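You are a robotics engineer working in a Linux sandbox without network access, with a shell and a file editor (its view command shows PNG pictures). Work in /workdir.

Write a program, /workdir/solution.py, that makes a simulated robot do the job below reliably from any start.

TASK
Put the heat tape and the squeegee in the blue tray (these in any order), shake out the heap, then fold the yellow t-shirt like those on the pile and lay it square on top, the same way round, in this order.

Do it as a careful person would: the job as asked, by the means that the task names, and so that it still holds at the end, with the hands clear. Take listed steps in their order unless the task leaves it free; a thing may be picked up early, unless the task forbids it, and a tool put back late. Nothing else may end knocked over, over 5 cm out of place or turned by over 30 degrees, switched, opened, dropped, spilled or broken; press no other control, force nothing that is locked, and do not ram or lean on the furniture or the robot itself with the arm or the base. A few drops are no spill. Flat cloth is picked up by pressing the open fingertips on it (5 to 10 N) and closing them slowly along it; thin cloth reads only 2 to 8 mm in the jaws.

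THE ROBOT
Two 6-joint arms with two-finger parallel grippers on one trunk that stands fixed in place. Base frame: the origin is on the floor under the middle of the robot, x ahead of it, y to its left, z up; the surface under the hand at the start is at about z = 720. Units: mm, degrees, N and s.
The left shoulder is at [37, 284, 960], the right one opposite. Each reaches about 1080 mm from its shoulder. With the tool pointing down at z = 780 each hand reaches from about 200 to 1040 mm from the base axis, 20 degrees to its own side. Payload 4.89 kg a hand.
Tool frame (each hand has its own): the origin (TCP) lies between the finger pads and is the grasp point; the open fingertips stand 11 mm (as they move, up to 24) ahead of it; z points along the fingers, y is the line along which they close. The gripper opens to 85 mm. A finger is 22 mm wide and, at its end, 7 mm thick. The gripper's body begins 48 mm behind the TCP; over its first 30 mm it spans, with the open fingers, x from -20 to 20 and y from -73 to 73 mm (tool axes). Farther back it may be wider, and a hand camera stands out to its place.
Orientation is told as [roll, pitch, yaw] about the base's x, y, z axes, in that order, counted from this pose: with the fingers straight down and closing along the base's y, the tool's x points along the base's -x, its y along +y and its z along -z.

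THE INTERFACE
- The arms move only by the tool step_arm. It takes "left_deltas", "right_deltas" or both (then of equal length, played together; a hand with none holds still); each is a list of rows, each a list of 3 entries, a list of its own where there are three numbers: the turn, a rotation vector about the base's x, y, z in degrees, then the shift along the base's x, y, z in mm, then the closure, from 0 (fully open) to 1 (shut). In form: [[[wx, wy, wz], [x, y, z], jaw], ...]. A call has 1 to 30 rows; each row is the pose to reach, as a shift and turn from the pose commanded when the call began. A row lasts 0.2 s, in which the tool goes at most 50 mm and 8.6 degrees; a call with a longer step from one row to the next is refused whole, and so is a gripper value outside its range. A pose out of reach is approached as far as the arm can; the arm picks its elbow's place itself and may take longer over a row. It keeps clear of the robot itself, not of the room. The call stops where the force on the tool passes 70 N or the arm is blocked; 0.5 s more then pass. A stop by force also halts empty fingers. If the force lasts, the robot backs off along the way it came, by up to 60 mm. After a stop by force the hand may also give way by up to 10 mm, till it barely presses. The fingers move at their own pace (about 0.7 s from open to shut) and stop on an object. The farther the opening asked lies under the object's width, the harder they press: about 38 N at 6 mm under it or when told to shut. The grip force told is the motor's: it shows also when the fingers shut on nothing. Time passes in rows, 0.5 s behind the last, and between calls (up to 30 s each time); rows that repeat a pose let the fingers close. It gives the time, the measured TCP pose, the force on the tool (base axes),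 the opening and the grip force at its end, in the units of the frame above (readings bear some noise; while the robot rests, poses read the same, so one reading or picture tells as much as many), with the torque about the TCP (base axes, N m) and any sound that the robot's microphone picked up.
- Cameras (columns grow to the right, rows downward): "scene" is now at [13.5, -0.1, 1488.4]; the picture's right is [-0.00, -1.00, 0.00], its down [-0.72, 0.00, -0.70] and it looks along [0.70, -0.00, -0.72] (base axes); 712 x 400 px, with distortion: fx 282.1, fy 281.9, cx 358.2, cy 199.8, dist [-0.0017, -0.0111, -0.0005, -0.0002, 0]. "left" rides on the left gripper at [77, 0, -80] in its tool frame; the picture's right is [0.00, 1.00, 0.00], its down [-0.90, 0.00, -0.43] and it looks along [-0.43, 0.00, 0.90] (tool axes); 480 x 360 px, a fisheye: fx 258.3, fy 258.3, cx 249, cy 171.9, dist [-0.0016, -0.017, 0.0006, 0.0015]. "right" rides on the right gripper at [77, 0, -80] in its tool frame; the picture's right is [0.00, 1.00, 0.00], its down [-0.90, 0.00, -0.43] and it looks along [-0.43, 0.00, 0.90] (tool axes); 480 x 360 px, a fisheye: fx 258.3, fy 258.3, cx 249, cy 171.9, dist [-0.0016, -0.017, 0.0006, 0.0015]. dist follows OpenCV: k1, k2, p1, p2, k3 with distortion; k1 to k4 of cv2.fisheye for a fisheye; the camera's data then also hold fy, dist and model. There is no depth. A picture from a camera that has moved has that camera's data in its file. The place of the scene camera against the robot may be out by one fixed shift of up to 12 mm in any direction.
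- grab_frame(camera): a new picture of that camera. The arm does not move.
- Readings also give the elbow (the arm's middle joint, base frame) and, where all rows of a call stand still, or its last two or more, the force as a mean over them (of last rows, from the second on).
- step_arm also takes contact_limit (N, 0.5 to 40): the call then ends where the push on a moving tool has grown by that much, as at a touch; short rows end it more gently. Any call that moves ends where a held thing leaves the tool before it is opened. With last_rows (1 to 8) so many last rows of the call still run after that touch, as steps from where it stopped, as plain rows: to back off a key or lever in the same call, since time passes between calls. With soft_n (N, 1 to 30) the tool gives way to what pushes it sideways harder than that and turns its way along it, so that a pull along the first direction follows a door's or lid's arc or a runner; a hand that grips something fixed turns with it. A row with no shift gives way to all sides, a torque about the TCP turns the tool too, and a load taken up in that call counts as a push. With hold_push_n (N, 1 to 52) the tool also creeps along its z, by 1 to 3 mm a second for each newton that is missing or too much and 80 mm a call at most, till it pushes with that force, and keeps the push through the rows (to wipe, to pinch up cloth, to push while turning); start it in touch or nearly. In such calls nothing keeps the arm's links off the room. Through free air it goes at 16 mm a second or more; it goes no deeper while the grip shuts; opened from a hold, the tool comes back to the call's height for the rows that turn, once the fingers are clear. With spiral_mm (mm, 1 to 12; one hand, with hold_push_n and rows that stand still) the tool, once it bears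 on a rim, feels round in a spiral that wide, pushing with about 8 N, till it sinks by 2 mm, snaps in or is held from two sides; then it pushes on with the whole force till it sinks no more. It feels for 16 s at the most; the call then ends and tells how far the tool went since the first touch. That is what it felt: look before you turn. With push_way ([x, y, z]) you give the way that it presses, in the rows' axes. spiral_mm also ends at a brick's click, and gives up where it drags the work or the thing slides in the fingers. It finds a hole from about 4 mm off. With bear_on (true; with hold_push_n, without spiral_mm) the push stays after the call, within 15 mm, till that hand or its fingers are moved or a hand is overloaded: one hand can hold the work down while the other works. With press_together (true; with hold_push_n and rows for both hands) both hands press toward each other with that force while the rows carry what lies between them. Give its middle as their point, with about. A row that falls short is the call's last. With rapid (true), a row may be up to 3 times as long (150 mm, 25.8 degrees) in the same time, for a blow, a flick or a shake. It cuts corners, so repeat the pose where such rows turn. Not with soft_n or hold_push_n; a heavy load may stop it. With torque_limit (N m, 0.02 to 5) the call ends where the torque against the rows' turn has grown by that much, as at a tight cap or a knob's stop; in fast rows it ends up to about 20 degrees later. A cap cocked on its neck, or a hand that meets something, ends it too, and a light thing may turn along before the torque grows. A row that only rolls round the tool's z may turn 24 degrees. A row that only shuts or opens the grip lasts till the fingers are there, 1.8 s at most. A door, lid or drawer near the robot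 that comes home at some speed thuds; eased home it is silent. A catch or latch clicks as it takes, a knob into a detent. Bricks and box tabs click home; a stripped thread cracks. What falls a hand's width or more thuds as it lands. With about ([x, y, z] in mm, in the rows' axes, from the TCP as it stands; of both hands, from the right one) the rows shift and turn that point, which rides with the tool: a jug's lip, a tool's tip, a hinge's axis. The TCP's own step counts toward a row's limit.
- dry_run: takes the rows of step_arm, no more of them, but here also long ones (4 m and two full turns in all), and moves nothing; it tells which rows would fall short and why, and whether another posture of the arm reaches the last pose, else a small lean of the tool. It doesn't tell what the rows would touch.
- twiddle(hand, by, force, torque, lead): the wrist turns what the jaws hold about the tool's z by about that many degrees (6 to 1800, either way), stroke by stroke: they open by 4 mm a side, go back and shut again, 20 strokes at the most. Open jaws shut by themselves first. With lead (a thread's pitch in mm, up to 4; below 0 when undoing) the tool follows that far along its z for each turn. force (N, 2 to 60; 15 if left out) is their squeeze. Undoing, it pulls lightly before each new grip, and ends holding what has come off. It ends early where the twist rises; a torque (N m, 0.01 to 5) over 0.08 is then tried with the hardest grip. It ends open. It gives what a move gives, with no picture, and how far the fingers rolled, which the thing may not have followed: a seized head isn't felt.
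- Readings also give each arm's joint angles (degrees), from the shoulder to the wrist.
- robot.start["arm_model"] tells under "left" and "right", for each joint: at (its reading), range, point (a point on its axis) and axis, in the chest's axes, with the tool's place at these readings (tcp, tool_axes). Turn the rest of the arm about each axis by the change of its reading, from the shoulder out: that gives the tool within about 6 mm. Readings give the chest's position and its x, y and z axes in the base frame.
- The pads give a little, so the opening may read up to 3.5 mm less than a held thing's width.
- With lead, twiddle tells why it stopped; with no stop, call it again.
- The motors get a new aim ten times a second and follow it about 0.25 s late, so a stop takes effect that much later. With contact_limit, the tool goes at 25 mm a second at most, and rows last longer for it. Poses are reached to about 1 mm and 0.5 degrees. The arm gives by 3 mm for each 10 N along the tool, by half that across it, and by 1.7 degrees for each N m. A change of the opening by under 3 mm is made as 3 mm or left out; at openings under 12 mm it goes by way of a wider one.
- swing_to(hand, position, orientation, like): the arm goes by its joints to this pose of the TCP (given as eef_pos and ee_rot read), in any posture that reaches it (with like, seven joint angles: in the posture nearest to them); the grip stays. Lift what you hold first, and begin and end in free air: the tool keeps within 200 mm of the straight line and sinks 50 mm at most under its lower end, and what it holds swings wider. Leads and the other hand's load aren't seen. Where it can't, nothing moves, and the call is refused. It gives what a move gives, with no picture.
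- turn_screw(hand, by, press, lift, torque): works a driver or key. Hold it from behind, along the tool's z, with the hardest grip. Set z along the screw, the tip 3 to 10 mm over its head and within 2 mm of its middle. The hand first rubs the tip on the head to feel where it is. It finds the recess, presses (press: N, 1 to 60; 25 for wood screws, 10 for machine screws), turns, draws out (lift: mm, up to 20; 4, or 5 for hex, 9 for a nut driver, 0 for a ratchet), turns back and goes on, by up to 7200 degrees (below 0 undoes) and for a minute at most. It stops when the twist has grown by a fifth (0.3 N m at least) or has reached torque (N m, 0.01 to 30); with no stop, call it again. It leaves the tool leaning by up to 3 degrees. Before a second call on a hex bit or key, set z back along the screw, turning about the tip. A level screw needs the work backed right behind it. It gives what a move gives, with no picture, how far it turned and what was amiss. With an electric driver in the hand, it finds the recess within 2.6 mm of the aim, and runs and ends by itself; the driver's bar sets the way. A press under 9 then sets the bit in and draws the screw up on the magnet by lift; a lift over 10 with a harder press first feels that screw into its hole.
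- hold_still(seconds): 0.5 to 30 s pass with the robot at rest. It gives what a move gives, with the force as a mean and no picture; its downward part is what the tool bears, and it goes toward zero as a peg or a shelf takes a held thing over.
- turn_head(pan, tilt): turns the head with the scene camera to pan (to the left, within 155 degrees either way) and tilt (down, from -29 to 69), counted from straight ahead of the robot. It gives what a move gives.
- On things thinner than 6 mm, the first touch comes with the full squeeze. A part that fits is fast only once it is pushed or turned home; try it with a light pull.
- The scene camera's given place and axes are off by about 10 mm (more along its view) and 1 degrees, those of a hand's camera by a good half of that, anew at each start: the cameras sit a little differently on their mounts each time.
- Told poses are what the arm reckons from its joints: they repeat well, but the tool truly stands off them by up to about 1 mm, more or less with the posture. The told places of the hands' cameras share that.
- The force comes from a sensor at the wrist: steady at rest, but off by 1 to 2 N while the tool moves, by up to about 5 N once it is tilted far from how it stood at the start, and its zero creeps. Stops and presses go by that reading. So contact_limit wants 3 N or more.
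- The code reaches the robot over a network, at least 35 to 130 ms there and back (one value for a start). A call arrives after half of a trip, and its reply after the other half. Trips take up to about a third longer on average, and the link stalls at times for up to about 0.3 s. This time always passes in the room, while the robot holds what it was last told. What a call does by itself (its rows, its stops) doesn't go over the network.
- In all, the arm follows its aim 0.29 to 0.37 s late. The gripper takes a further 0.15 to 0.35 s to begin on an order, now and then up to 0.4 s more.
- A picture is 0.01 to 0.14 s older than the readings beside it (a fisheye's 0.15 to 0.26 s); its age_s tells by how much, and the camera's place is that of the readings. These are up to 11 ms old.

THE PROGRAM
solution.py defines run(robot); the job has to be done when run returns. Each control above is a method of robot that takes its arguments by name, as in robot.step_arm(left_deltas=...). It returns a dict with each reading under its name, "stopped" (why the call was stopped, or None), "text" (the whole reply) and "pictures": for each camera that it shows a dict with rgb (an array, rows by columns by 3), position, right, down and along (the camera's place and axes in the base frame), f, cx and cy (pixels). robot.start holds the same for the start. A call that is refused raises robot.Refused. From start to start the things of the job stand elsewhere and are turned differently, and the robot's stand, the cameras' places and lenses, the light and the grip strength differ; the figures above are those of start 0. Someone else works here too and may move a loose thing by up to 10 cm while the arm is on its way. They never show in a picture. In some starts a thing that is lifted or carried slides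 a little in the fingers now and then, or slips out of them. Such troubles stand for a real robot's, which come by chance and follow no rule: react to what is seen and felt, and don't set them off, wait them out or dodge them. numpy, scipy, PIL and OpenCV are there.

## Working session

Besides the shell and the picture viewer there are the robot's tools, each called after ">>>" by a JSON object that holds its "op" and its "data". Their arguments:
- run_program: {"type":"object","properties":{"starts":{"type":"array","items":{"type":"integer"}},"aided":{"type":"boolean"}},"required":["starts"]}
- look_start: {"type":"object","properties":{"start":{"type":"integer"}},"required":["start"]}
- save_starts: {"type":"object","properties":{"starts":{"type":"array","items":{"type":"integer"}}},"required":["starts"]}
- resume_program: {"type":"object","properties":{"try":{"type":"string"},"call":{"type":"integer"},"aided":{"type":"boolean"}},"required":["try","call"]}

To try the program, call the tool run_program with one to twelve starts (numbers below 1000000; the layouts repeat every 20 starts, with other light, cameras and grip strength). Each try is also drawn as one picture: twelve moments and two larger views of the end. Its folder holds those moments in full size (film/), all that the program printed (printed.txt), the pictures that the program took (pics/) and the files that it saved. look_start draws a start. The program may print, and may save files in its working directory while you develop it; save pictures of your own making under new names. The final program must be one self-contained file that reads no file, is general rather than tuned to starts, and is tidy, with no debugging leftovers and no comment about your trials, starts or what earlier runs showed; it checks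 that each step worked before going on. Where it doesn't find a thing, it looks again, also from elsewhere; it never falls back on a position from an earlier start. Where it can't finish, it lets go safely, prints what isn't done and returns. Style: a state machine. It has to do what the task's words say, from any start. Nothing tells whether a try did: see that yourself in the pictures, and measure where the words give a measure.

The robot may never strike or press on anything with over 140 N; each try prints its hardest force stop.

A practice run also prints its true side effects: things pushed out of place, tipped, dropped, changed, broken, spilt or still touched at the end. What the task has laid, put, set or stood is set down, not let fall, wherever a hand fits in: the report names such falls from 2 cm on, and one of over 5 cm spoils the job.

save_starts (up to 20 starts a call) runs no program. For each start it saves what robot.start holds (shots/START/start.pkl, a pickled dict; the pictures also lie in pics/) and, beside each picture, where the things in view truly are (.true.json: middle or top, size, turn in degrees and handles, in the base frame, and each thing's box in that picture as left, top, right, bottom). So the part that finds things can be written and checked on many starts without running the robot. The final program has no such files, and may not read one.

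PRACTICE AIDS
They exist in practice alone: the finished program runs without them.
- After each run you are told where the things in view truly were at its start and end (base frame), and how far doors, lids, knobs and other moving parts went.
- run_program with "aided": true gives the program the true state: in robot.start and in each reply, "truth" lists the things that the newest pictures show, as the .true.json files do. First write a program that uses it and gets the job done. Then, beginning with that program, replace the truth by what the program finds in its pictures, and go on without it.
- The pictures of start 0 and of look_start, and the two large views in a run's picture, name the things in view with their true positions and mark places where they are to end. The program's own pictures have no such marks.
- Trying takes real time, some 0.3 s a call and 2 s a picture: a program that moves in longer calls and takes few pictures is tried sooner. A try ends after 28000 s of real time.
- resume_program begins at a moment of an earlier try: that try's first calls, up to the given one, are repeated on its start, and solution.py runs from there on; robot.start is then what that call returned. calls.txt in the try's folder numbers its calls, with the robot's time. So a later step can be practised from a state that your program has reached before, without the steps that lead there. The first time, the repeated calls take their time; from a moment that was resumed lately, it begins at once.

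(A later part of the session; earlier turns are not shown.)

>>> {"op": "run_program", "data": {"starts": [0,1,2,3,5,6,7,8,9,10,12,13], "aided": true}}

```text
start 0: the program ran to its end; ended at 341 s after 176 calls; force stops 0; side effects: none; picture: runs/012_start0/film.png
truly, at the start (base frame, mm): heat tape middle [756.0, -330.0, 739.0], turned -102.0 degrees; tee tray top [842.0, -410.0, 733.0], turned -102.0 degrees; squeegee middle [734.0, -438.0, 740.0], turned -102.0 degrees; yellow t-shirt middle [630.0, 46.0, 748.0], its own corners (two of the hem, then the upper outer ends) [[565.0, 59.0, 722.0], [601.0, -25.0, 722.0], [634.0, -50.0, 721.0], [579.0, 125.0, 721.0]], the middle of its top edge [731.0, 33.0, 722.0], 20% lying open; folded yellow t-shirt middle [570.0, -355.0, 760.0], turned -101.0 degrees; folded yellow t-shirt middle [568.0, -356.0, 739.0], turned -103.0 degrees; shirt board middle [666.0, -373.0, 724.0], turned -102.0 degrees; napkin middle [701.0, 403.0, 738.0], its own corners [[625.0, 484.0, 725.0], [630.0, 325.0, 724.0], [775.0, 314.0, 734.0], [774.0, 483.0, 725.0]], 36% lying open; white bin middle [702.0, 405.0, 740.0], turned -90.0 degrees; blue tray middle [842.0, -410.0, 744.0], turned -102.0 degrees
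truly, at the end (base frame, mm): heat tape middle [757.0, -330.0, 739.0], turned -102.0 degrees; tee tray top [842.0, -410.0, 733.0], turned -102.0 degrees; squeegee middle [734.0, -438.0, 740.0], turned -102.0 degrees; yellow t-shirt middle [560.0, -358.0, 787.0], its own corners (two of the hem, then the upper outer ends) [[671.0, -325.0, 783.0], [665.0, -420.0, 788.0], [514.0, -372.0, 775.0], [569.0, -301.0, 788.0]], the middle of its top edge [649.0, -383.0, 790.0], 24% lying open; folded yellow t-shirt middle [570.0, -355.0, 760.0], turned -101.0 degrees; folded yellow t-shirt middle [568.0, -356.0, 739.0], turned -103.0 degrees; shirt board middle [666.0, -373.0, 724.0], turned -102.0 degrees; napkin middle [701.0, 403.0, 738.0], its own corners [[625.0, 484.0, 725.0], [630.0, 325.0, 724.0], [775.0, 314.0, 734.0], [774.0, 483.0, 725.0]], 36% lying open; white bin middle [702.0, 405.0, 740.0], turned -90.0 degrees

start 1: the program ran to its end; ended at 247 s after 113 calls; force stops 0; side effects: tee is still touched; picture: runs/012_start1/film.png
truly, at the start (base frame, mm): heat tape middle [777.0, -285.0, 739.0], turned -94.0 degrees; tee tray top [873.0, -351.0, 733.0], turned -94.0 degrees; squeegee middle [770.0, -395.0, 740.0], turned -94.0 degrees; yellow t-shirt middle [635.0, 52.0, 748.0], its own corners (two of the hem, then the upper outer ends) [[596.0, 105.0, 722.0], [565.0, 18.0, 722.0], [573.0, -22.0, 721.0], [650.0, 144.0, 721.0]], the middle of its top edge [701.0, -25.0, 722.0], 20% lying open; folded yellow t-shirt middle [596.0, -337.0, 760.0], turned -92.0 degrees; folded yellow t-shirt middle [595.0, -336.0, 739.0], turned -95.0 degrees; shirt board middle [694.0, -340.0, 724.0], turned -94.0 degrees; napkin middle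 [701.0, 403.0, 738.0], its own corners [[625.0, 484.0, 725.0], [630.0, 325.0, 724.0], [775.0, 314.0, 734.0], [774.0, 483.0, 725.0]], 36% lying open; white bin middle [702.0, 405.0, 740.0], turned -90.0 degrees; blue tray middle [873.0, -351.0, 744.0], turned -94.0 degrees
truly, at the end (base frame, mm): heat tape middle [777.0, -285.0, 739.0], turned -94.0 degrees; tee tray top [873.0, -351.0, 733.0], turned -94.0 degrees; squeegee middle [770.0, -395.0, 740.0], turned -94.0 degrees; yellow t-shirt middle [645.0, 309.0, 957.0], its own corners (two of the hem, then the upper outer ends) [[525.0, 358.0, 735.0], [724.0, 330.0, 750.0], [834.0, 257.0, 1048.0], [458.0, 261.0, 1037.0]], the middle of its top edge [634.0, 268.0, 1101.0], 17% lying open; napkin middle [701.0, 403.0, 738.0], its own corners [[625.0, 484.0, 725.0], [630.0, 325.0, 724.0], [775.0, 314.0, 734.0], [774.0, 483.0, 725.0]], 36% lying open; white bin middle [702.0, 405.0, 740.0], turned -90.0 degrees
Refused: row 1 steps farther than a row can; nothing moved

start 2: the program ran to its end; ended at 322 s after 159 calls; force stops 0; side effects: none; picture: runs/012_start2/film.png
truly, at the start (base frame, mm): heat tape middle [747.0, -279.0, 739.0], turned -90.0 degrees; tee tray top [847.0, -340.0, 733.0], turned -90.0 degrees; squeegee middle [747.0, -389.0, 740.0], turned -90.0 degrees; yellow t-shirt middle [641.0, 54.0, 748.0], its own corners (two of the hem, then the upper outer ends) [[642.0, 119.0, 722.0], [566.0, 68.0, 722.0], [548.0, 32.0, 721.0], [709.0, 118.0, 721.0]], the middle of its top edge [647.0, -48.0, 722.0], 20% lying open; folded yellow t-shirt middle [570.0, -341.0, 760.0], turned -89.0 degrees; folded yellow t-shirt middle [568.0, -338.0, 739.0], turned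 -92.0 degrees; shirt board middle [667.0, -339.0, 724.0], turned -90.0 degrees; napkin middle [702.0, 403.0, 738.0], its own corners [[626.0, 484.0, 725.0], [630.0, 325.0, 724.0], [775.0, 313.0, 734.0], [775.0, 483.0, 725.0]], 36% lying open; white bin middle [702.0, 405.0, 740.0], turned -90.0 degrees; blue tray middle [847.0, -340.0, 744.0], turned -90.0 degrees
truly, at the end (base frame, mm): heat tape middle [747.0, -279.0, 739.0], turned -90.0 degrees; tee tray top [847.0, -340.0, 733.0], turned -90.0 degrees; squeegee middle [747.0, -389.0, 740.0], turned -90.0 degrees; yellow t-shirt middle [546.0, -317.0, 773.0], its own corners (two of the hem, then the upper outer ends) [[659.0, -255.0, 786.0], [669.0, -404.0, 774.0], [562.0, -505.0, 725.0], [542.0, -247.0, 776.0]], the middle of its top edge [638.0, -290.0, 793.0], 37% lying open; folded yellow t-shirt middle [571.0, -341.0, 760.0], turned -90.0 degrees; folded yellow t-shirt middle [568.0, -338.0, 739.0], turned -92.0 degrees; shirt board middle [667.0, -339.0, 724.0], turned -90.0 degrees; napkin middle [702.0, 403.0, 738.0], its own corners [[626.0, 484.0, 725.0], [630.0, 325.0, 724.0], [775.0, 313.0, 734.0], [775.0, 483.0, 725.0]], 36% lying open; white bin middle [702.0, 405.0, 740.0], turned -90.0 degrees

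start 3: the program ran to its end; ended at 232 s after 137 calls; force stops 0; side effects: none; picture: runs/012_start3/film.png
truly, at the start (base frame, mm): heat tape middle [745.0, -290.0, 739.0], turned -90.0 degrees; tee tray top [845.0, -349.0, 733.0], turned -90.0 degrees; squeegee middle [745.0, -400.0, 740.0], turned -90.0 degrees; yellow t-shirt middle [648.0, 50.0, 748.0], its own corners (two of the hem, then the upper outer ends) [[690.0, 100.0, 722.0], [599.0, 110.0, 722.0], [562.0, 94.0, 721.0], [741.0, 57.0, 721.0]], the middle of its top edge [587.0, -31.0, 722.0], 21% lying open; folded yellow t-shirt middle [568.0, -353.0, 760.0], turned -89.0 degrees; folded yellow t-shirt middle [566.0, -350.0, 739.0], turned -91.0 degrees; shirt board middle [665.0, -350.0, 724.0], turned -90.0 degrees; napkin middle [701.0, 403.0, 738.0], its own corners [[625.0, 484.0, 725.0], [630.0, 325.0, 724.0], [775.0, 314.0, 734.0], [774.0, 483.0, 725.0]], 36% lying open; white bin middle [702.0, 405.0, 740.0], turned -90.0 degrees; blue tray middle [845.0, -349.0, 744.0], turned -90.0 degrees
truly, at the end (base frame, mm): heat tape middle [745.0, -290.0, 739.0], turned -90.0 degrees; tee tray top [845.0, -349.0, 733.0], turned -90.0 degrees; squeegee middle [745.0, -400.0, 740.0], turned -90.0 degrees; yellow t-shirt middle [566.0, -355.0, 784.0], its own corners (two of the hem, then the upper outer ends) [[659.0, -311.0, 780.0], [668.0, -389.0, 777.0], [531.0, -405.0, 781.0], [577.0, -381.0, 804.0]], the middle of its top edge [680.0, -344.0, 772.0], 27% lying open; folded yellow t-shirt middle [568.0, -353.0, 760.0], turned -89.0 degrees; folded yellow t-shirt middle [566.0, -350.0, 739.0], turned -91.0 degrees; shirt board middle [665.0, -350.0, 724.0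], turned -90.0 degrees; napkin middle [701.0, 403.0, 738.0], its own corners [[625.0, 484.0, 725.0], [630.0, 325.0, 724.0], [775.0, 314.0, 734.0], [774.0, 483.0, 725.0]], 36% lying open; white bin middle [702.0, 405.0, 740.0], turned -90.0 degrees

start 5: the program ran to its end; ended at 185 s after 92 calls; force stops 0; side effects: none; picture: runs/012_start5/film.png
truly, at the start (base frame, mm): heat tape middle [747.0, -296.0, 739.0], turned -93.0 degrees; tee tray top [843.0, -361.0, 733.0], turned -93.0 degrees; squeegee middle [740.0, -405.0, 740.0], turned -93.0 degrees; yellow t-shirt middle [642.0, 32.0, 748.0], its own corners (two of the hem, then the upper outer ends) [[660.0, -31.0, 722.0], [718.0, 39.0, 722.0], [726.0, 79.0, 721.0], [595.0, -49.0, 721.0]], the middle of its top edge [607.0, 128.0, 722.0], 20% lying open; napkin middle [702.0, 403.0, 738.0], its own corners [[626.0, 484.0, 725.0], [630.0, 325.0, 724.0], [775.0, 313.0, 734.0], [775.0, 483.0, 725.0]], 36% lying open; folded yellow t-shirt middle [566.0, -348.0, 760.0], turned -92.0 degrees; white bin middle [702.0, 405.0, 740.0], turned -90.0 degrees; folded yellow t-shirt middle [564.0, -347.0, 739.0], turned -95.0 degrees; shirt board middle [663.0, -351.0, 724.0], turned -93.0 degrees; blue tray middle [843.0, -361.0, 744.0], turned -93.0 degrees
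truly, at the end (base frame, mm): heat tape middle [747.0, -296.0, 739.0], turned -93.0 degrees; tee tray top [843.0, -361.0, 733.0], turned -93.0 degrees; squeegee middle [740.0, -405.0, 740.0], turned -93.0 degrees; yellow t-shirt middle [528.0, 298.0, 753.0], its own corners (two of the hem, then the upper outer ends) [[562.0, 243.0, 722.0], [519.0, 353.0, 738.0], [533.0, 165.0, 722.0], [537.0, 362.0, 721.0]], the middle of its top edge [565.0, 265.0, 723.0], 17% lying open; napkin middle [702.0, 403.0, 738.0], its own corners [[626.0, 484.0, 725.0], [630.0, 325.0, 724.0], [775.0, 313.0, 734.0], [775.0, 483.0, 725.0]], 36% lying open; white bin middle [702.0, 405.0, 740.0], turned -90.0 degrees
Setback: the shirt is not in view.
Setback: the right hand holds no cloth.
<run_path>.Enough

start 6: the program ran to its end; ended at 233 s after 108 calls; force stops 0; side effects: none; picture: runs/012_start6/film.png
truly, at the start (base frame, mm): heat tape middle [766.0, -332.0, 739.0], turned -97.0 degrees; tee tray top [858.0, -403.0, 733.0], turned -97.0 degrees; squeegee middle [752.0, -441.0, 740.0], turned -97.0 degrees; yellow t-shirt middle [647.0, 35.0, 748.0], its own corners (two of the hem, then the upper outer ends) [[696.0, -8.0, 722.0], [708.0, 83.0, 722.0], [692.0, 120.0, 721.0], [652.0, -58.0, 721.0]], the middle of its top edge [566.0, 97.0, 722.0], 20% lying open; folded yellow t-shirt middle [582.0, -372.0, 760.0], turned -96.0 degrees; shirt board middle [679.0, -381.0, 724.0], turned -97.0 degrees; napkin middle [701.0, 403.0, 738.0], its own corners [[625.0, 484.0, 725.0], [630.0, 325.0, 724.0], [775.0, 314.0, 734.0], [774.0, 483.0, 725.0]], 36% lying open; folded yellow t-shirt middle [581.0, -374.0, 739.0], turned -98.0 degrees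; white bin middle [702.0, 405.0, 740.0], turned -90.0 degrees; blue tray middle [858.0, -403.0, 744.0], turned -97.0 degrees
truly, at the end (base frame, mm): heat tape middle [766.0, -332.0, 739.0], turned -97.0 degrees; tee tray top [858.0, -403.0, 733.0], turned -97.0 degrees; squeegee middle [752.0, -441.0, 740.0], turned -97.0 degrees; yellow t-shirt middle [508.0, 40.0, 727.0], its own corners (two of the hem, then the upper outer ends) [[455.0, 313.0, 728.0], [618.0, 99.0, 722.0], [439.0, -193.0, 744.0], [688.0, 134.0, 728.0]], the middle of its top edge [585.0, -102.0, 722.0], 55% lying open; napkin middle [701.0, 403.0, 738.0], its own corners [[625.0, 484.0, 725.0], [630.0, 325.0, 724.0], [775.0, 314.0, 734.0], [774.0, 483.0, 725.0]], 36% lying open; white bin middle [702.0, 405.0, 740.0], turned -90.0 degrees
Setback: the shirt is not in view.
Setback: the arms were stopped: stopped in row 4 (left hand): the held thing left the tool; the commanded pose is now the measured one.
<run_path>.Enough

start 7: the program ran to its end; ended at 243 s after 136 calls; force stops 0; side effects: none; picture: runs/012_start7/film.png
truly, at the start (base frame, mm): heat tape middle [786.0, -288.0, 739.0], turned -90.0 degrees; tee tray top [886.0, -348.0, 733.0], turned -90.0 degrees; squeegee middle [786.0, -398.0, 740.0], turned -90.0 degrees; yellow t-shirt middle [647.0, 35.0, 748.0], its own corners (two of the hem, then the upper outer ends) [[696.0, -10.0, 722.0], [708.0, 81.0, 722.0], [693.0, 119.0, 721.0], [650.0, -59.0, 721.0]], the middle of its top edge [567.0, 98.0, 722.0], 20% lying open; folded yellow t-shirt middle [609.0, -351.0, 760.0], turned -89.0 degrees; folded yellow t-shirt middle [608.0, -348.0, 739.0], turned -91.0 degrees; shirt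 board middle [706.0, -348.0, 724.0], turned -90.0 degrees; napkin middle [702.0, 403.0, 738.0], its own corners [[626.0, 484.0, 725.0], [630.0, 325.0, 724.0], [775.0, 313.0, 734.0], [775.0, 483.0, 725.0]], 36% lying open; blue tray middle [886.0, -348.0, 744.0], turned -90.0 degrees; white bin middle [702.0, 405.0, 740.0], turned -90.0 degrees
truly, at the end (base frame, mm): heat tape middle [786.0, -288.0, 739.0], turned -90.0 degrees; tee tray top [886.0, -348.0, 733.0], turned -90.0 degrees; squeegee middle [786.0, -398.0, 740.0], turned -90.0 degrees; yellow t-shirt middle [605.0, -309.0, 771.0], its own corners (two of the hem, then the upper outer ends) [[687.0, -269.0, 783.0], [713.0, -419.0, 770.0], [645.0, -475.0, 726.0], [620.0, -229.0, 731.0]], the middle of its top edge [709.0, -277.0, 769.0], 34% lying open; folded yellow t-shirt middle [609.0, -351.0, 760.0], turned -89.0 degrees; folded yellow t-shirt middle [608.0, -348.0, 739.0], turned -91.0 degrees; shirt board middle [706.0, -348.0, 724.0], turned -90.0 degrees; napkin middle [702.0, 403.0, 738.0], its own corners [[626.0, 484.0, 725.0], [630.0, 325.0, 724.0], [775.0, 313.0, 734.0], [775.0, 483.0, 725.0]], 36% lying open; white bin middle [702.0, 405.0, 740.0], turned -90.0 degrees

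start 8: the program ran to its end; ended at 247 s after 113 calls; force stops 0; side effects: none; picture: runs/012_start8/film.png
truly, at the start (base frame, mm): heat tape middle [774.0, -336.0, 739.0], turned -96.0 degrees; tee tray top [867.0, -406.0, 733.0], turned -96.0 degrees; squeegee middle [762.0, -445.0, 740.0], turned -96.0 degrees; yellow t-shirt middle [648.0, 36.0, 748.0], its own corners (two of the hem, then the upper outer ends) [[704.0, 1.0, 722.0], [700.0, 93.0, 722.0], [679.0, 127.0, 721.0], [668.0, -55.0, 721.0]], the middle of its top edge [559.0, 84.0, 722.0], 21% lying open; folded yellow t-shirt middle [591.0, -379.0, 760.0], turned -95.0 degrees; folded yellow t-shirt middle [589.0, -381.0, 739.0], turned -98.0 degrees; shirt board middle [688.0, -387.0, 724.0], turned -96.0 degrees; blue tray middle [867.0, -406.0, 744.0], turned -96.0 degrees
truly, at the end (base frame, mm): heat tape middle [774.0, -336.0, 739.0], turned -96.0 degrees; tee tray top [867.0, -406.0, 733.0], turned -96.0 degrees; squeegee middle [762.0, -445.0, 740.0], turned -96.0 degrees; yellow t-shirt middle [518.0, 104.0, 728.0], its own corners (two of the hem, then the upper outer ends) [[633.0, 44.0, 722.0], [435.0, -165.0, 726.0], [688.0, 14.0, 729.0], [451.0, 317.0, 731.0]], the middle of its top edge [582.0, 250.0, 722.0], 52% lying open; napkin middle [702.0, 403.0, 738.0], its own corners [[626.0, 484.0, 725.0], [630.0, 325.0, 724.0], [775.0, 313.0, 734.0], [775.0, 483.0, 725.0]], 36% lying open; white bin middle [702.0, 405.0, 740.0], turned -90.0 degrees
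Setback: the shirt is not in view.
<run_path>.Enough

start 9: the program ran to its end; ended at 232 s after 100 calls; force stops 0; side effects: none; picture: runs/012_start9/film.png
truly, at the start (base frame, mm): heat tape middle [770.0, -327.0, 739.0], turned -108.0 degrees; tee tray top [847.0, -415.0, 733.0], turned -108.0 degrees; squeegee middle [737.0, -432.0, 740.0], turned -108.0 degrees; yellow t-shirt middle [629.0, 46.0, 748.0], its own corners (two of the hem, then the upper outer ends) [[564.0, 53.0, 722.0], [607.0, -28.0, 722.0], [641.0, -50.0, 721.0], [573.0, 119.0, 721.0]], the middle of its top edge [731.0, 40.0, 722.0], 20% lying open; folded yellow t-shirt middle [582.0, -334.0, 760.0], turned -106.0 degrees; folded yellow t-shirt middle [581.0, -330.0, 739.0], turned -109.0 degrees; shirt board middle [676.0, -360.0, 724.0], turned -108.0 degrees; napkin middle [701.0, 403.0, 738.0], its own corners [[625.0, 484.0, 725.0], [630.0, 325.0, 724.0], [775.0, 314.0, 734.0], [774.0, 483.0, 725.0]], 36% lying open; white bin middle [702.0, 405.0, 740.0], turned -90.0 degrees; blue tray middle [847.0, -415.0, 744.0], turned -108.0 degrees
truly, at the end (base frame, mm): heat tape middle [770.0, -327.0, 739.0], turned -108.0 degrees; tee tray top [847.0, -415.0, 733.0], turned -108.0 degrees; squeegee middle [737.0, -432.0, 740.0], turned -108.0 degrees; yellow t-shirt middle [531.0, 109.0, 727.0], its own corners (two of the hem, then the upper outer ends) [[759.0, -27.0, 722.0], [728.0, 296.0, 722.0], [448.0, 316.0, 721.0], [449.0, -145.0, 736.0]], the middle of its top edge [429.0, 76.0, 722.0], 79% lying open; napkin middle [701.0, 403.0, 738.0], its own corners [[625.0, 484.0, 725.0], [630.0, 325.0, 724.0], [775.0, 314.0, 734.0], [774.0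, 483.0, 725.0]], 36% lying open; white bin middle [702.0, 405.0, 740.0], turned -90.0 degrees
<run_path>.Enough

start 10: the program ran to its end; ended at 311 s after 156 calls; force stops 0; side effects: none; picture: runs/012_start10/film.png
truly, at the start (base frame, mm): heat tape middle [773.0, -282.0, 739.0], turned -94.0 degrees; tee tray top [869.0, -348.0, 733.0], turned -94.0 degrees; squeegee middle [766.0, -391.0, 740.0], turned -94.0 degrees; yellow t-shirt middle [632.0, 36.0, 748.0], its own corners (two of the hem, then the upper outer ends) [[587.0, -12.0, 722.0], [678.0, -26.0, 722.0], [715.0, -12.0, 721.0], [539.0, 34.0, 721.0]], the middle of its top edge [696.0, 115.0, 722.0], 20% lying open; folded yellow t-shirt middle [592.0, -333.0, 760.0], turned -93.0 degrees; folded yellow t-shirt middle [591.0, -332.0, 739.0], turned -95.0 degrees; napkin middle [702.0, 403.0, 738.0], its own corners [[626.0, 484.0, 725.0], [630.0, 325.0, 724.0], [775.0, 313.0, 734.0], [775.0, 483.0, 725.0]], 36% lying open; white bin middle [702.0, 405.0, 740.0], turned -90.0 degrees; shirt board middle [689.0, -336.0, 724.0], turned -94.0 degrees; blue tray middle [869.0, -348.0, 744.0], turned -94.0 degrees
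truly, at the end (base frame, mm): heat tape middle [773.0, -282.0, 739.0], turned -94.0 degrees; tee tray top [869.0, -348.0, 733.0], turned -94.0 degrees; squeegee middle [766.0, -391.0, 740.0], turned -94.0 degrees; yellow t-shirt middle [566.0, -325.0, 783.0], its own corners (two of the hem, then the upper outer ends) [[679.0, -310.0, 790.0], [679.0, -384.0, 781.0], [551.0, -309.0, 785.0], [530.0, -335.0, 796.0]], the middle of its top edge [659.0, -343.0, 790.0], 28% lying open; folded yellow t-shirt middle [592.0, -333.0, 760.0], turned -93.0 degrees; folded yellow t-shirt middle [591.0, -332.0, 739.0], turned -95.0 degrees; shirt board middle [689.0, -336.0, 724.0], turned -94.0 degrees; napkin middle [702.0, 403.0, 738.0], its own corners [[626.0, 484.0, 725.0], [630.0, 325.0, 724.0], [775.0, 313.0, 734.0], [775.0, 483.0, 725.0]], 36% lying open; white bin middle [702.0, 405.0, 740.0], turned -90.0 degrees

start 12: the program ran to its end; ended at 359 s after 186 calls; force stops 0; side effects: none; picture: runs/012_start12/film.png
truly, at the start (base frame, mm): heat tape middle [767.0, -351.0, 739.0], turned -105.0 degrees; tee tray top [848.0, -434.0, 733.0], turned -105.0 degrees; squeegee middle [738.0, -457.0, 740.0], turned -105.0 degrees; yellow t-shirt middle [641.0, -18.0, 748.0], its own corners (two of the hem, then the upper outer ends) [[651.0, -82.0, 722.0], [718.0, -19.0, 722.0], [729.0, 20.0, 721.0], [585.0, -93.0, 721.0]], the middle of its top edge [617.0, 81.0, 722.0], 20% lying open; folded yellow t-shirt middle [579.0, -366.0, 760.0], turned -104.0 degrees; folded yellow t-shirt middle [577.0, -365.0, 739.0], turned -106.0 degrees; shirt board middle [674.0, -388.0, 724.0], turned -105.0 degrees; napkin middle [701.0, 353.0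, 738.0], its own corners [[625.0, 434.0, 725.0], [630.0, 275.0, 724.0], [775.0, 264.0, 734.0], [774.0, 433.0, 725.0]], 36% lying open; white bin middle [702.0, 355.0, 740.0], turned -90.0 degrees; blue tray middle [848.0, -434.0, 744.0], turned -105.0 degrees
truly, at the end (base frame, mm): heat tape middle [767.0, -351.0, 739.0], turned -105.0 degrees; tee tray top [848.0, -434.0, 733.0], turned -105.0 degrees; squeegee middle [738.0, -457.0, 740.0], turned -105.0 degrees; yellow t-shirt middle [581.0, -367.0, 783.0], its own corners (two of the hem, then the upper outer ends) [[686.0, -372.0, 782.0], [674.0, -419.0, 779.0], [603.0, -386.0, 775.0], [604.0, -428.0, 785.0]], the middle of its top edge [689.0, -397.0, 779.0], 26% lying open; folded yellow t-shirt middle [579.0, -366.0, 760.0], turned -104.0 degrees; folded yellow t-shirt middle [577.0, -365.0, 739.0], turned -106.0 degrees; shirt board middle [674.0, -388.0, 724.0], turned -105.0 degrees; napkin middle [701.0, 353.0, 738.0], its own corners [[625.0, 434.0, 725.0], [630.0, 275.0, 724.0], [775.0, 264.0, 734.0], [774.0, 433.0, 725.0]], 36% lying open; white bin middle [702.0, 355.0, 740.0], turned -90.0 degrees
Setback: the shirt is not in view.

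start 13: the program ran to its end; ended at 258 s after 112 calls; force stops 0; side effects: tee is still touched; picture: runs/012_start13/film.png
truly, at the start (base frame, mm): heat tape middle [765.0, -287.0, 739.0], turned -84.0 degrees; tee tray top [871.0, -337.0, 733.0], turned -84.0 degrees; squeegee middle [776.0, -397.0, 740.0], turned -84.0 degrees; yellow t-shirt middle [641.0, 54.0, 748.0], its own corners (two of the hem, then the upper outer ends) [[639.0, 119.0, 722.0], [565.0, 65.0, 722.0], [548.0, 28.0, 721.0], [706.0, 120.0, 721.0]], the middle of its top edge [651.0, -48.0, 722.0], 20% lying open; folded yellow t-shirt middle [595.0, -368.0, 760.0], turned -83.0 degrees; folded yellow t-shirt middle [595.0, -360.0, 739.0], turned -86.0 degrees; shirt board middle [692.0, -355.0, 724.0], turned -84.0 degrees; napkin middle [702.0, 403.0, 738.0], its own corners [[626.0, 484.0, 725.0], [630.0, 325.0, 724.0], [775.0, 313.0, 734.0], [775.0, 483.0, 725.0]], 36% lying open; blue tray middle [871.0, -337.0, 744.0], turned -84.0 degrees; white bin middle [702.0, 405.0, 740.0], turned -90.0 degrees
truly, at the end (base frame, mm): heat tape middle [765.0, -287.0, 739.0], turned -84.0 degrees; tee tray top [871.0, -337.0, 733.0], turned -84.0 degrees; squeegee middle [776.0, -397.0, 740.0], turned -84.0 degrees; yellow t-shirt middle [645.0, 298.0, 955.0], its own corners (two of the hem, then the upper outer ends) [[525.0, 329.0, 729.0], [723.0, 308.0, 741.0], [803.0, 317.0, 1016.0], [477.0, 248.0, 1014.0]], the middle of its top edge [633.0, 265.0, 1117.0], 14% lying open; napkin middle [702.0, 403.0, 738.0], its own corners [[626.0, 484.0, 725.0], [630.0, 325.0, 724.0], [775.0, 313.0, 734.0], [775.0, 483.0, 725.0]], 36% lying open; white bin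 middle [702.0, 405.0, 740.0], turned -90.0 degrees
Refused: row 1 steps farther than a row can; nothing moved
```

```bash
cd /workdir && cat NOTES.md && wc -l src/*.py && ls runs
```

```text
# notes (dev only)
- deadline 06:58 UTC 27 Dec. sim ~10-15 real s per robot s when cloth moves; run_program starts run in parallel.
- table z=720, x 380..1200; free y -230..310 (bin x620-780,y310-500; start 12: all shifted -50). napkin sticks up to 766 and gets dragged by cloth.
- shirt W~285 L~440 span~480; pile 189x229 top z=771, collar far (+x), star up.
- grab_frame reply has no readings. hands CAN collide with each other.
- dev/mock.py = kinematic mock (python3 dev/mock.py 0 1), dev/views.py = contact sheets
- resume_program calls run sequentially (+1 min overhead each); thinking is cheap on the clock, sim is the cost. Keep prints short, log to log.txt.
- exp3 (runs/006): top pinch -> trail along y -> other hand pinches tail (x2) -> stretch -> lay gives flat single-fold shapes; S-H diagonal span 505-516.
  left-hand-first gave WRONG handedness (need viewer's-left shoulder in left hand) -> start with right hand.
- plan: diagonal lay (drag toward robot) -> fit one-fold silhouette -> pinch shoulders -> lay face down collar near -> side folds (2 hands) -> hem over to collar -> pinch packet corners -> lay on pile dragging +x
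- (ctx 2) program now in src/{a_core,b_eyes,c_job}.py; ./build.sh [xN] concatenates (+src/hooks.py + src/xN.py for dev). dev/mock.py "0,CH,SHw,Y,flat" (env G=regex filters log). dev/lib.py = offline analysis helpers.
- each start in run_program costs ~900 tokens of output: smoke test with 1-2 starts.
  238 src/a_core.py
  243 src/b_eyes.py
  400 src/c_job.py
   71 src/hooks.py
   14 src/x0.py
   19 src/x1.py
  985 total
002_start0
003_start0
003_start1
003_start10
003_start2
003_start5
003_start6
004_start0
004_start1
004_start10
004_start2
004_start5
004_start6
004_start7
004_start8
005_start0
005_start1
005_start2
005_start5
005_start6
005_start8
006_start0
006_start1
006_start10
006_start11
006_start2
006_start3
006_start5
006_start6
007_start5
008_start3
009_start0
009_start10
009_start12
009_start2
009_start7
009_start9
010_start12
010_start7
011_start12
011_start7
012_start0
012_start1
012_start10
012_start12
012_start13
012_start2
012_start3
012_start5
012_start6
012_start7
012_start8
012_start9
```

```bash
cd /workdir && cat src/a_core.py
```

```text
"""Put the tape and the squeegee in the tray, shake out the t-shirt, fold it and lay it on the pile.

Lengths are in mm, angles in degrees and forces in N, in the robot's base frame.
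"""
from collections import namedtuple
from itertools import product, takewhile

import cv2
import numpy as np
from scipy.optimize import least_squares, minimize
from scipy.spatial.distance import cdist
from scipy.spatial.transform import Rotation

HANDS = ("left", "right")
SIDE = {"left": 1, "right": -1}
OTHER = {"left": "right", "right": "left"}
TABLE = 720.0
OPEN = 85.0

Leg = namedtuple("Leg", "poses speed rows ramp", defaults=(240.0, 1, False))
SETTLE = Leg({}, rows=2)


class Setback(Exception):
    """A step did not work; the robot has to let go, look again and go on from what it sees."""


# ---------------------------------------------------------------- geometry

def way(angle):
    return np.array([np.cos(np.radians(angle)), np.sin(np.radians(angle))])


def heading(vector):
    return float(np.degrees(np.arctan2(vector[1], vector[0])))


def length(vector):
    return np.linalg.norm(vector, axis=-1)


def wrap(angle, centre=0.0, period=360.0):
    return (angle - centre + period / 2) % period - period / 2 + centre


def at(xy, z):
    return np.array([xy[0], xy[1], z], float)


def tilt(lean):
    return Rotation.from_rotvec([lean[1], -lean[0], 0.0], degrees=True)


def tip_reach(width):
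    """How far the fingertips stand ahead of the TCP at this opening."""
    return 11.0 + 0.93 * (np.sqrt(57.15 ** 2 - (width / 2 - 4.9) ** 2) - 43.0)


class Pose(namedtuple("Pose", "pos yaw lean width", defaults=(0.0, (0.0, 0.0), OPEN))):
    """A hand whose camera looks along the heading yaw and whose jaws close across it.

    The fingers point down, and along the horizontal vector lean by as many degrees as it is long.
    """

    @classmethod
    def with_tips(cls, tip, yaw, lean=(0.0, 0.0), width=0.0):
        return cls(tip - tilt(lean).apply([0.0, 0.0, -tip_reach(width)]), yaw, lean, width)

    @property
    def rot(self):
        return tilt(self.lean) * Rotation.from_euler("z", self.yaw, degrees=True)

    @property
    def pointing(self):
        return tilt(self.lean).apply([0.0, 0.0, -1.0])

    @property
    def tip(self):
        return self.pos + self.pointing * tip_reach(self.width)

    def leaned(self, lean):
        return Pose.with_tips(self.tip, self.yaw, np.add(self.lean, lean), self.width)

    def shifted(self, shift):
        return self._replace(pos=self.pos + shift)

    def toward(self, goal, part):
        return Pose(*(np.add(old, part * np.subtract(new, old)) for old, new in zip(self, goal)))


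PARK = {hand: Pose(np.array([450.0, 450.0 * side, 1050.0]), -90.0 * side) for hand, side in SIDE.items()}


def bar(centre, span, facing=0.0, lean=(0.0, 0.0)):
    """Both hands shut, side by side across the heading facing, with their cameras outward."""
    return {hand: Pose.with_tips(centre + at(side * span / 2 * way(facing + 90), 0), facing - 90 * side, lean)
            for hand, side in SIDE.items()}


# ---------------------------------------------------------------- arms

def arm_shape(hand, pose):
    """Balls (x, y, z, radius) that cover the arm in this pose, and the reach it has to spare."""
    side, up = SIDE[hand], np.array([0.0, 0.0, 1.0])
    camera, jaws, fingers = pose.rot.apply([[-1.0, 0, 0], [0, 1.0, 0], [0, 0, -1.0]])
    shoulder, flange = np.array([60.0, 420.0 * side, 960.0]), pose.pos - 241.7 * fingers
    swing = heading(flange - shoulder) + side * np.degrees(np.arcsin(133.3 / max(length((flange - shoulder)[:2]), 134.0)))
    out, inward = at(way(swing), 0), at(way(swing - 90 * side), 0)
    link = np.cross(fingers, -side * inward)
    link /= length(link)
    wrist = flange - 99.7 * link
    far, high = (wrist - shoulder) @ out, wrist[2] - shoulder[2]
    spare = 817.0 - np.hypot(far, high)
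    chord = 817.0 - max(spare, 0.1)
    rise = np.arctan2(high, far) + np.arccos((425.0 ** 2 + chord ** 2 - 392.2 ** 2) / (850.0 * chord))
    elbow = shoulder + 425.0 * (np.cos(rise) * out + np.sin(rise) * up)
    palm, spread = pose.pos - 60 * fingers, jaws * (8 + pose.width / 2)
    limbs = [(elbow, elbow + 150 * inward, 60), (elbow, wrist - 126 * inward, 40), (wrist - 148 * inward, wrist, 42),
             (wrist - 20 * link, flange, 42), (flange - 20 * fingers, pose.pos - 95 * fingers, 42),
             (palm - spread, palm + spread, 23), (palm, pose.pos + 12 * fingers, 12 + pose.width / 4),
             (pose.pos - 100 * fingers + 60 * camera, pose.pos - 95 * fingers + 80 * camera, 24)]
    return np.vstack([np.linspace([*a, r], [*b, r], 2 + int(length(b - a) / 25)) for a, b, r in limbs]), spare


def arm_gap(left, right):
    return (cdist(left[:, :3], right[:, :3]) - left[:, 3:] - right[:, 3]).min()


def room_for(frames, across=None):
    """The least lean of each hand with which the arms reach all these poses and keep clear of each other.

    With across, each hand may lean only along the heading given for it. Returns the leans and what is still lacking.
    """
    choices = []
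    for hand in frames[0]:
        headings = range(0, 360, 45) if across is None else (across[hand], across[hand] + 180)
        options = []
        for lean in [np.zeros(2)] + [size * way(angle) for size in (8, 16, 24, 32) for angle in headings]:
            shapes = [arm_shape(hand, frame[hand].leaned(lean)) for frame in frames]
            options.append((lean, [balls for balls, _ in shapes], max(0.0, 12 - min(spare for _, spare in shapes))))
        choices.append(options)
    best = (np.inf, None, None)
    for pair in sorted(product(*choices), key=lambda pair: sum(lean @ lean + 100 * short for lean, _, short in pair)):
        cost, lack = sum(lean @ lean for lean, _, _ in pair), sum(short for _, _, short in pair)
        if cost + 100 * lack >= best[0]:
            break
        if len(pair) == 2:
            lack += max(0.0, 22 - min(map(arm_gap, pair[0][1], pair[1][1])))
        if cost + 100 * lack < best[0]:
            best = (cost + 100 * lack, dict(zip(frames[0], (lean for lean, _, _ in pair))), lack)
    return best[1:]


def roomy(*frames):
    leans, _ = room_for(frames)
    return [{hand: pose.leaned(leans[hand]) for hand, pose in frame.items()} for frame in frames]


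class Arms:
    """Moves the hands through absolute poses and keeps track of the poses last commanded."""

    def __init__(self, robot):
        self.robot = robot
        self.reading = robot.start
        self.pose = {hand: self.measured(hand, Pose(None)) for hand in HANDS}

    def measured(self, hand, near):
        rot = Rotation.from_euler("xyz", self.reading[hand + "_ee_rot"], degrees=True)
        fingers = rot.apply([0.0, 0.0, -1.0])
        lean = np.degrees(np.arctan2(length(fingers[:2]), -fingers[2])) * way(heading(fingers))
        yaw = heading((tilt(lean).inv() * rot).apply([1.0, 0.0, 0.0]))
        return Pose(np.array(self.reading[hand + "_eef_pos"], float), wrap(yaw, near.yaw), lean, near.width)

    def force(self, hand):
        return np.array(self.reading[hand + "_force"], float)

    def opening(self, hand):
        return self.reading[hand + "_gripper_width"]

    def shifted(self, hands, shift=(0, 0, 0), width=None, back=0.0):
        """The present poses, shifted, drawn back along the fingers and with another opening."""
        poses = {hand: self.pose[hand].shifted(shift - back * self.pose[hand].pointing) for hand in hands}
        return poses if width is None else {hand: pose._replace(width=width) for hand, pose in poses.items()}

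    def move(self, *legs, **options):
        """Plays the legs. Returns whether a contact_limit ended them; any other stop is a setback."""
        rows = self.rows_for(legs, 3 if options.get("rapid") else 1)
        while rows:
            count = len(list(takewhile(lambda row: all(abs(pose.yaw - self.pose[hand].yaw) < 165 for hand, pose in row.items()),
                                       rows[:30])))
            stopped, rows = self.play(rows[:count], options), rows[count:]
            if stopped and "contact_limit" in options:
                return True
            if stopped:
                raise Setback(f"the arms were stopped: {stopped}")
        return False

    def route(self, goal, speed=240.0):
        """Legs to the goal poses: both hands at once or, where the arms would meet on the way, one after the other."""
        def gap(legs):
            return min(arm_gap(*(arm_shape(hand, row.get(hand, self.pose[hand]))[0] for hand in HANDS))
                       for row in self.rows_for(legs, 1))

        firsts = [[]] + [[Leg({hand: pose}, speed)] for hand, pose in goal.items()]
        firsts += [[Leg({hand: PARK[hand]}, speed), Leg({OTHER[hand]: goal[OTHER[hand]]}, speed)]
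                   for hand in HANDS if len(goal) == 2]
        return max((first + [Leg(goal, speed)] for first in firsts), key=lambda legs: min(gap(legs), 20.0))

    def rows_for(self, legs, haste):
        now = {hand: self.pose[hand] for hand in HANDS if any(hand in leg.poses for leg in legs)}
        rows = []
        for leg in legs:
            goal, count = {**now, **leg.poses}, leg.rows
            for hand, old in now.items():
                nod = length(np.subtract(goal[hand].lean, old.lean))
                turn = np.hypot(nod, abs(goal[hand].yaw - old.yaw) + 0.5 * nod * bool(goal[hand].yaw != old.yaw))
                count = max(count, length(goal[hand].pos - old.pos) / (0.2 * leg.speed), turn / (8.4 * haste))
                if not leg.ramp:
                    now[hand] = old._replace(width=goal[hand].width)
            count = int(np.ceil(count))
            rows += [{hand: old.toward(goal[hand], step / count) for hand, old in now.items()} for step in range(1, count + 1)]
            now = goal
        return rows

    def play(self, rows, options):
        deltas = {hand + "_deltas": [[(row[hand].rot * self.pose[hand].rot.inv()).as_rotvec(degrees=True).tolist(),
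                                      (row[hand].pos - self.pose[hand].pos).tolist(),
                                      float(np.clip(1 - row[hand].width / OPEN, 0, 1))] for row in rows]
                  for hand in rows[0]}
        self.reading = self.robot.step_arm(**deltas, **options)
        stopped = self.reading["stopped"]
        for hand, goal in rows[-1].items():
            real = self.measured(hand, goal)
            strayed = length(real.pos - goal.pos) > 5 + 0.35 * length(self.force(hand))
            self.pose[hand] = real if stopped or strayed else goal
        return stopped
```

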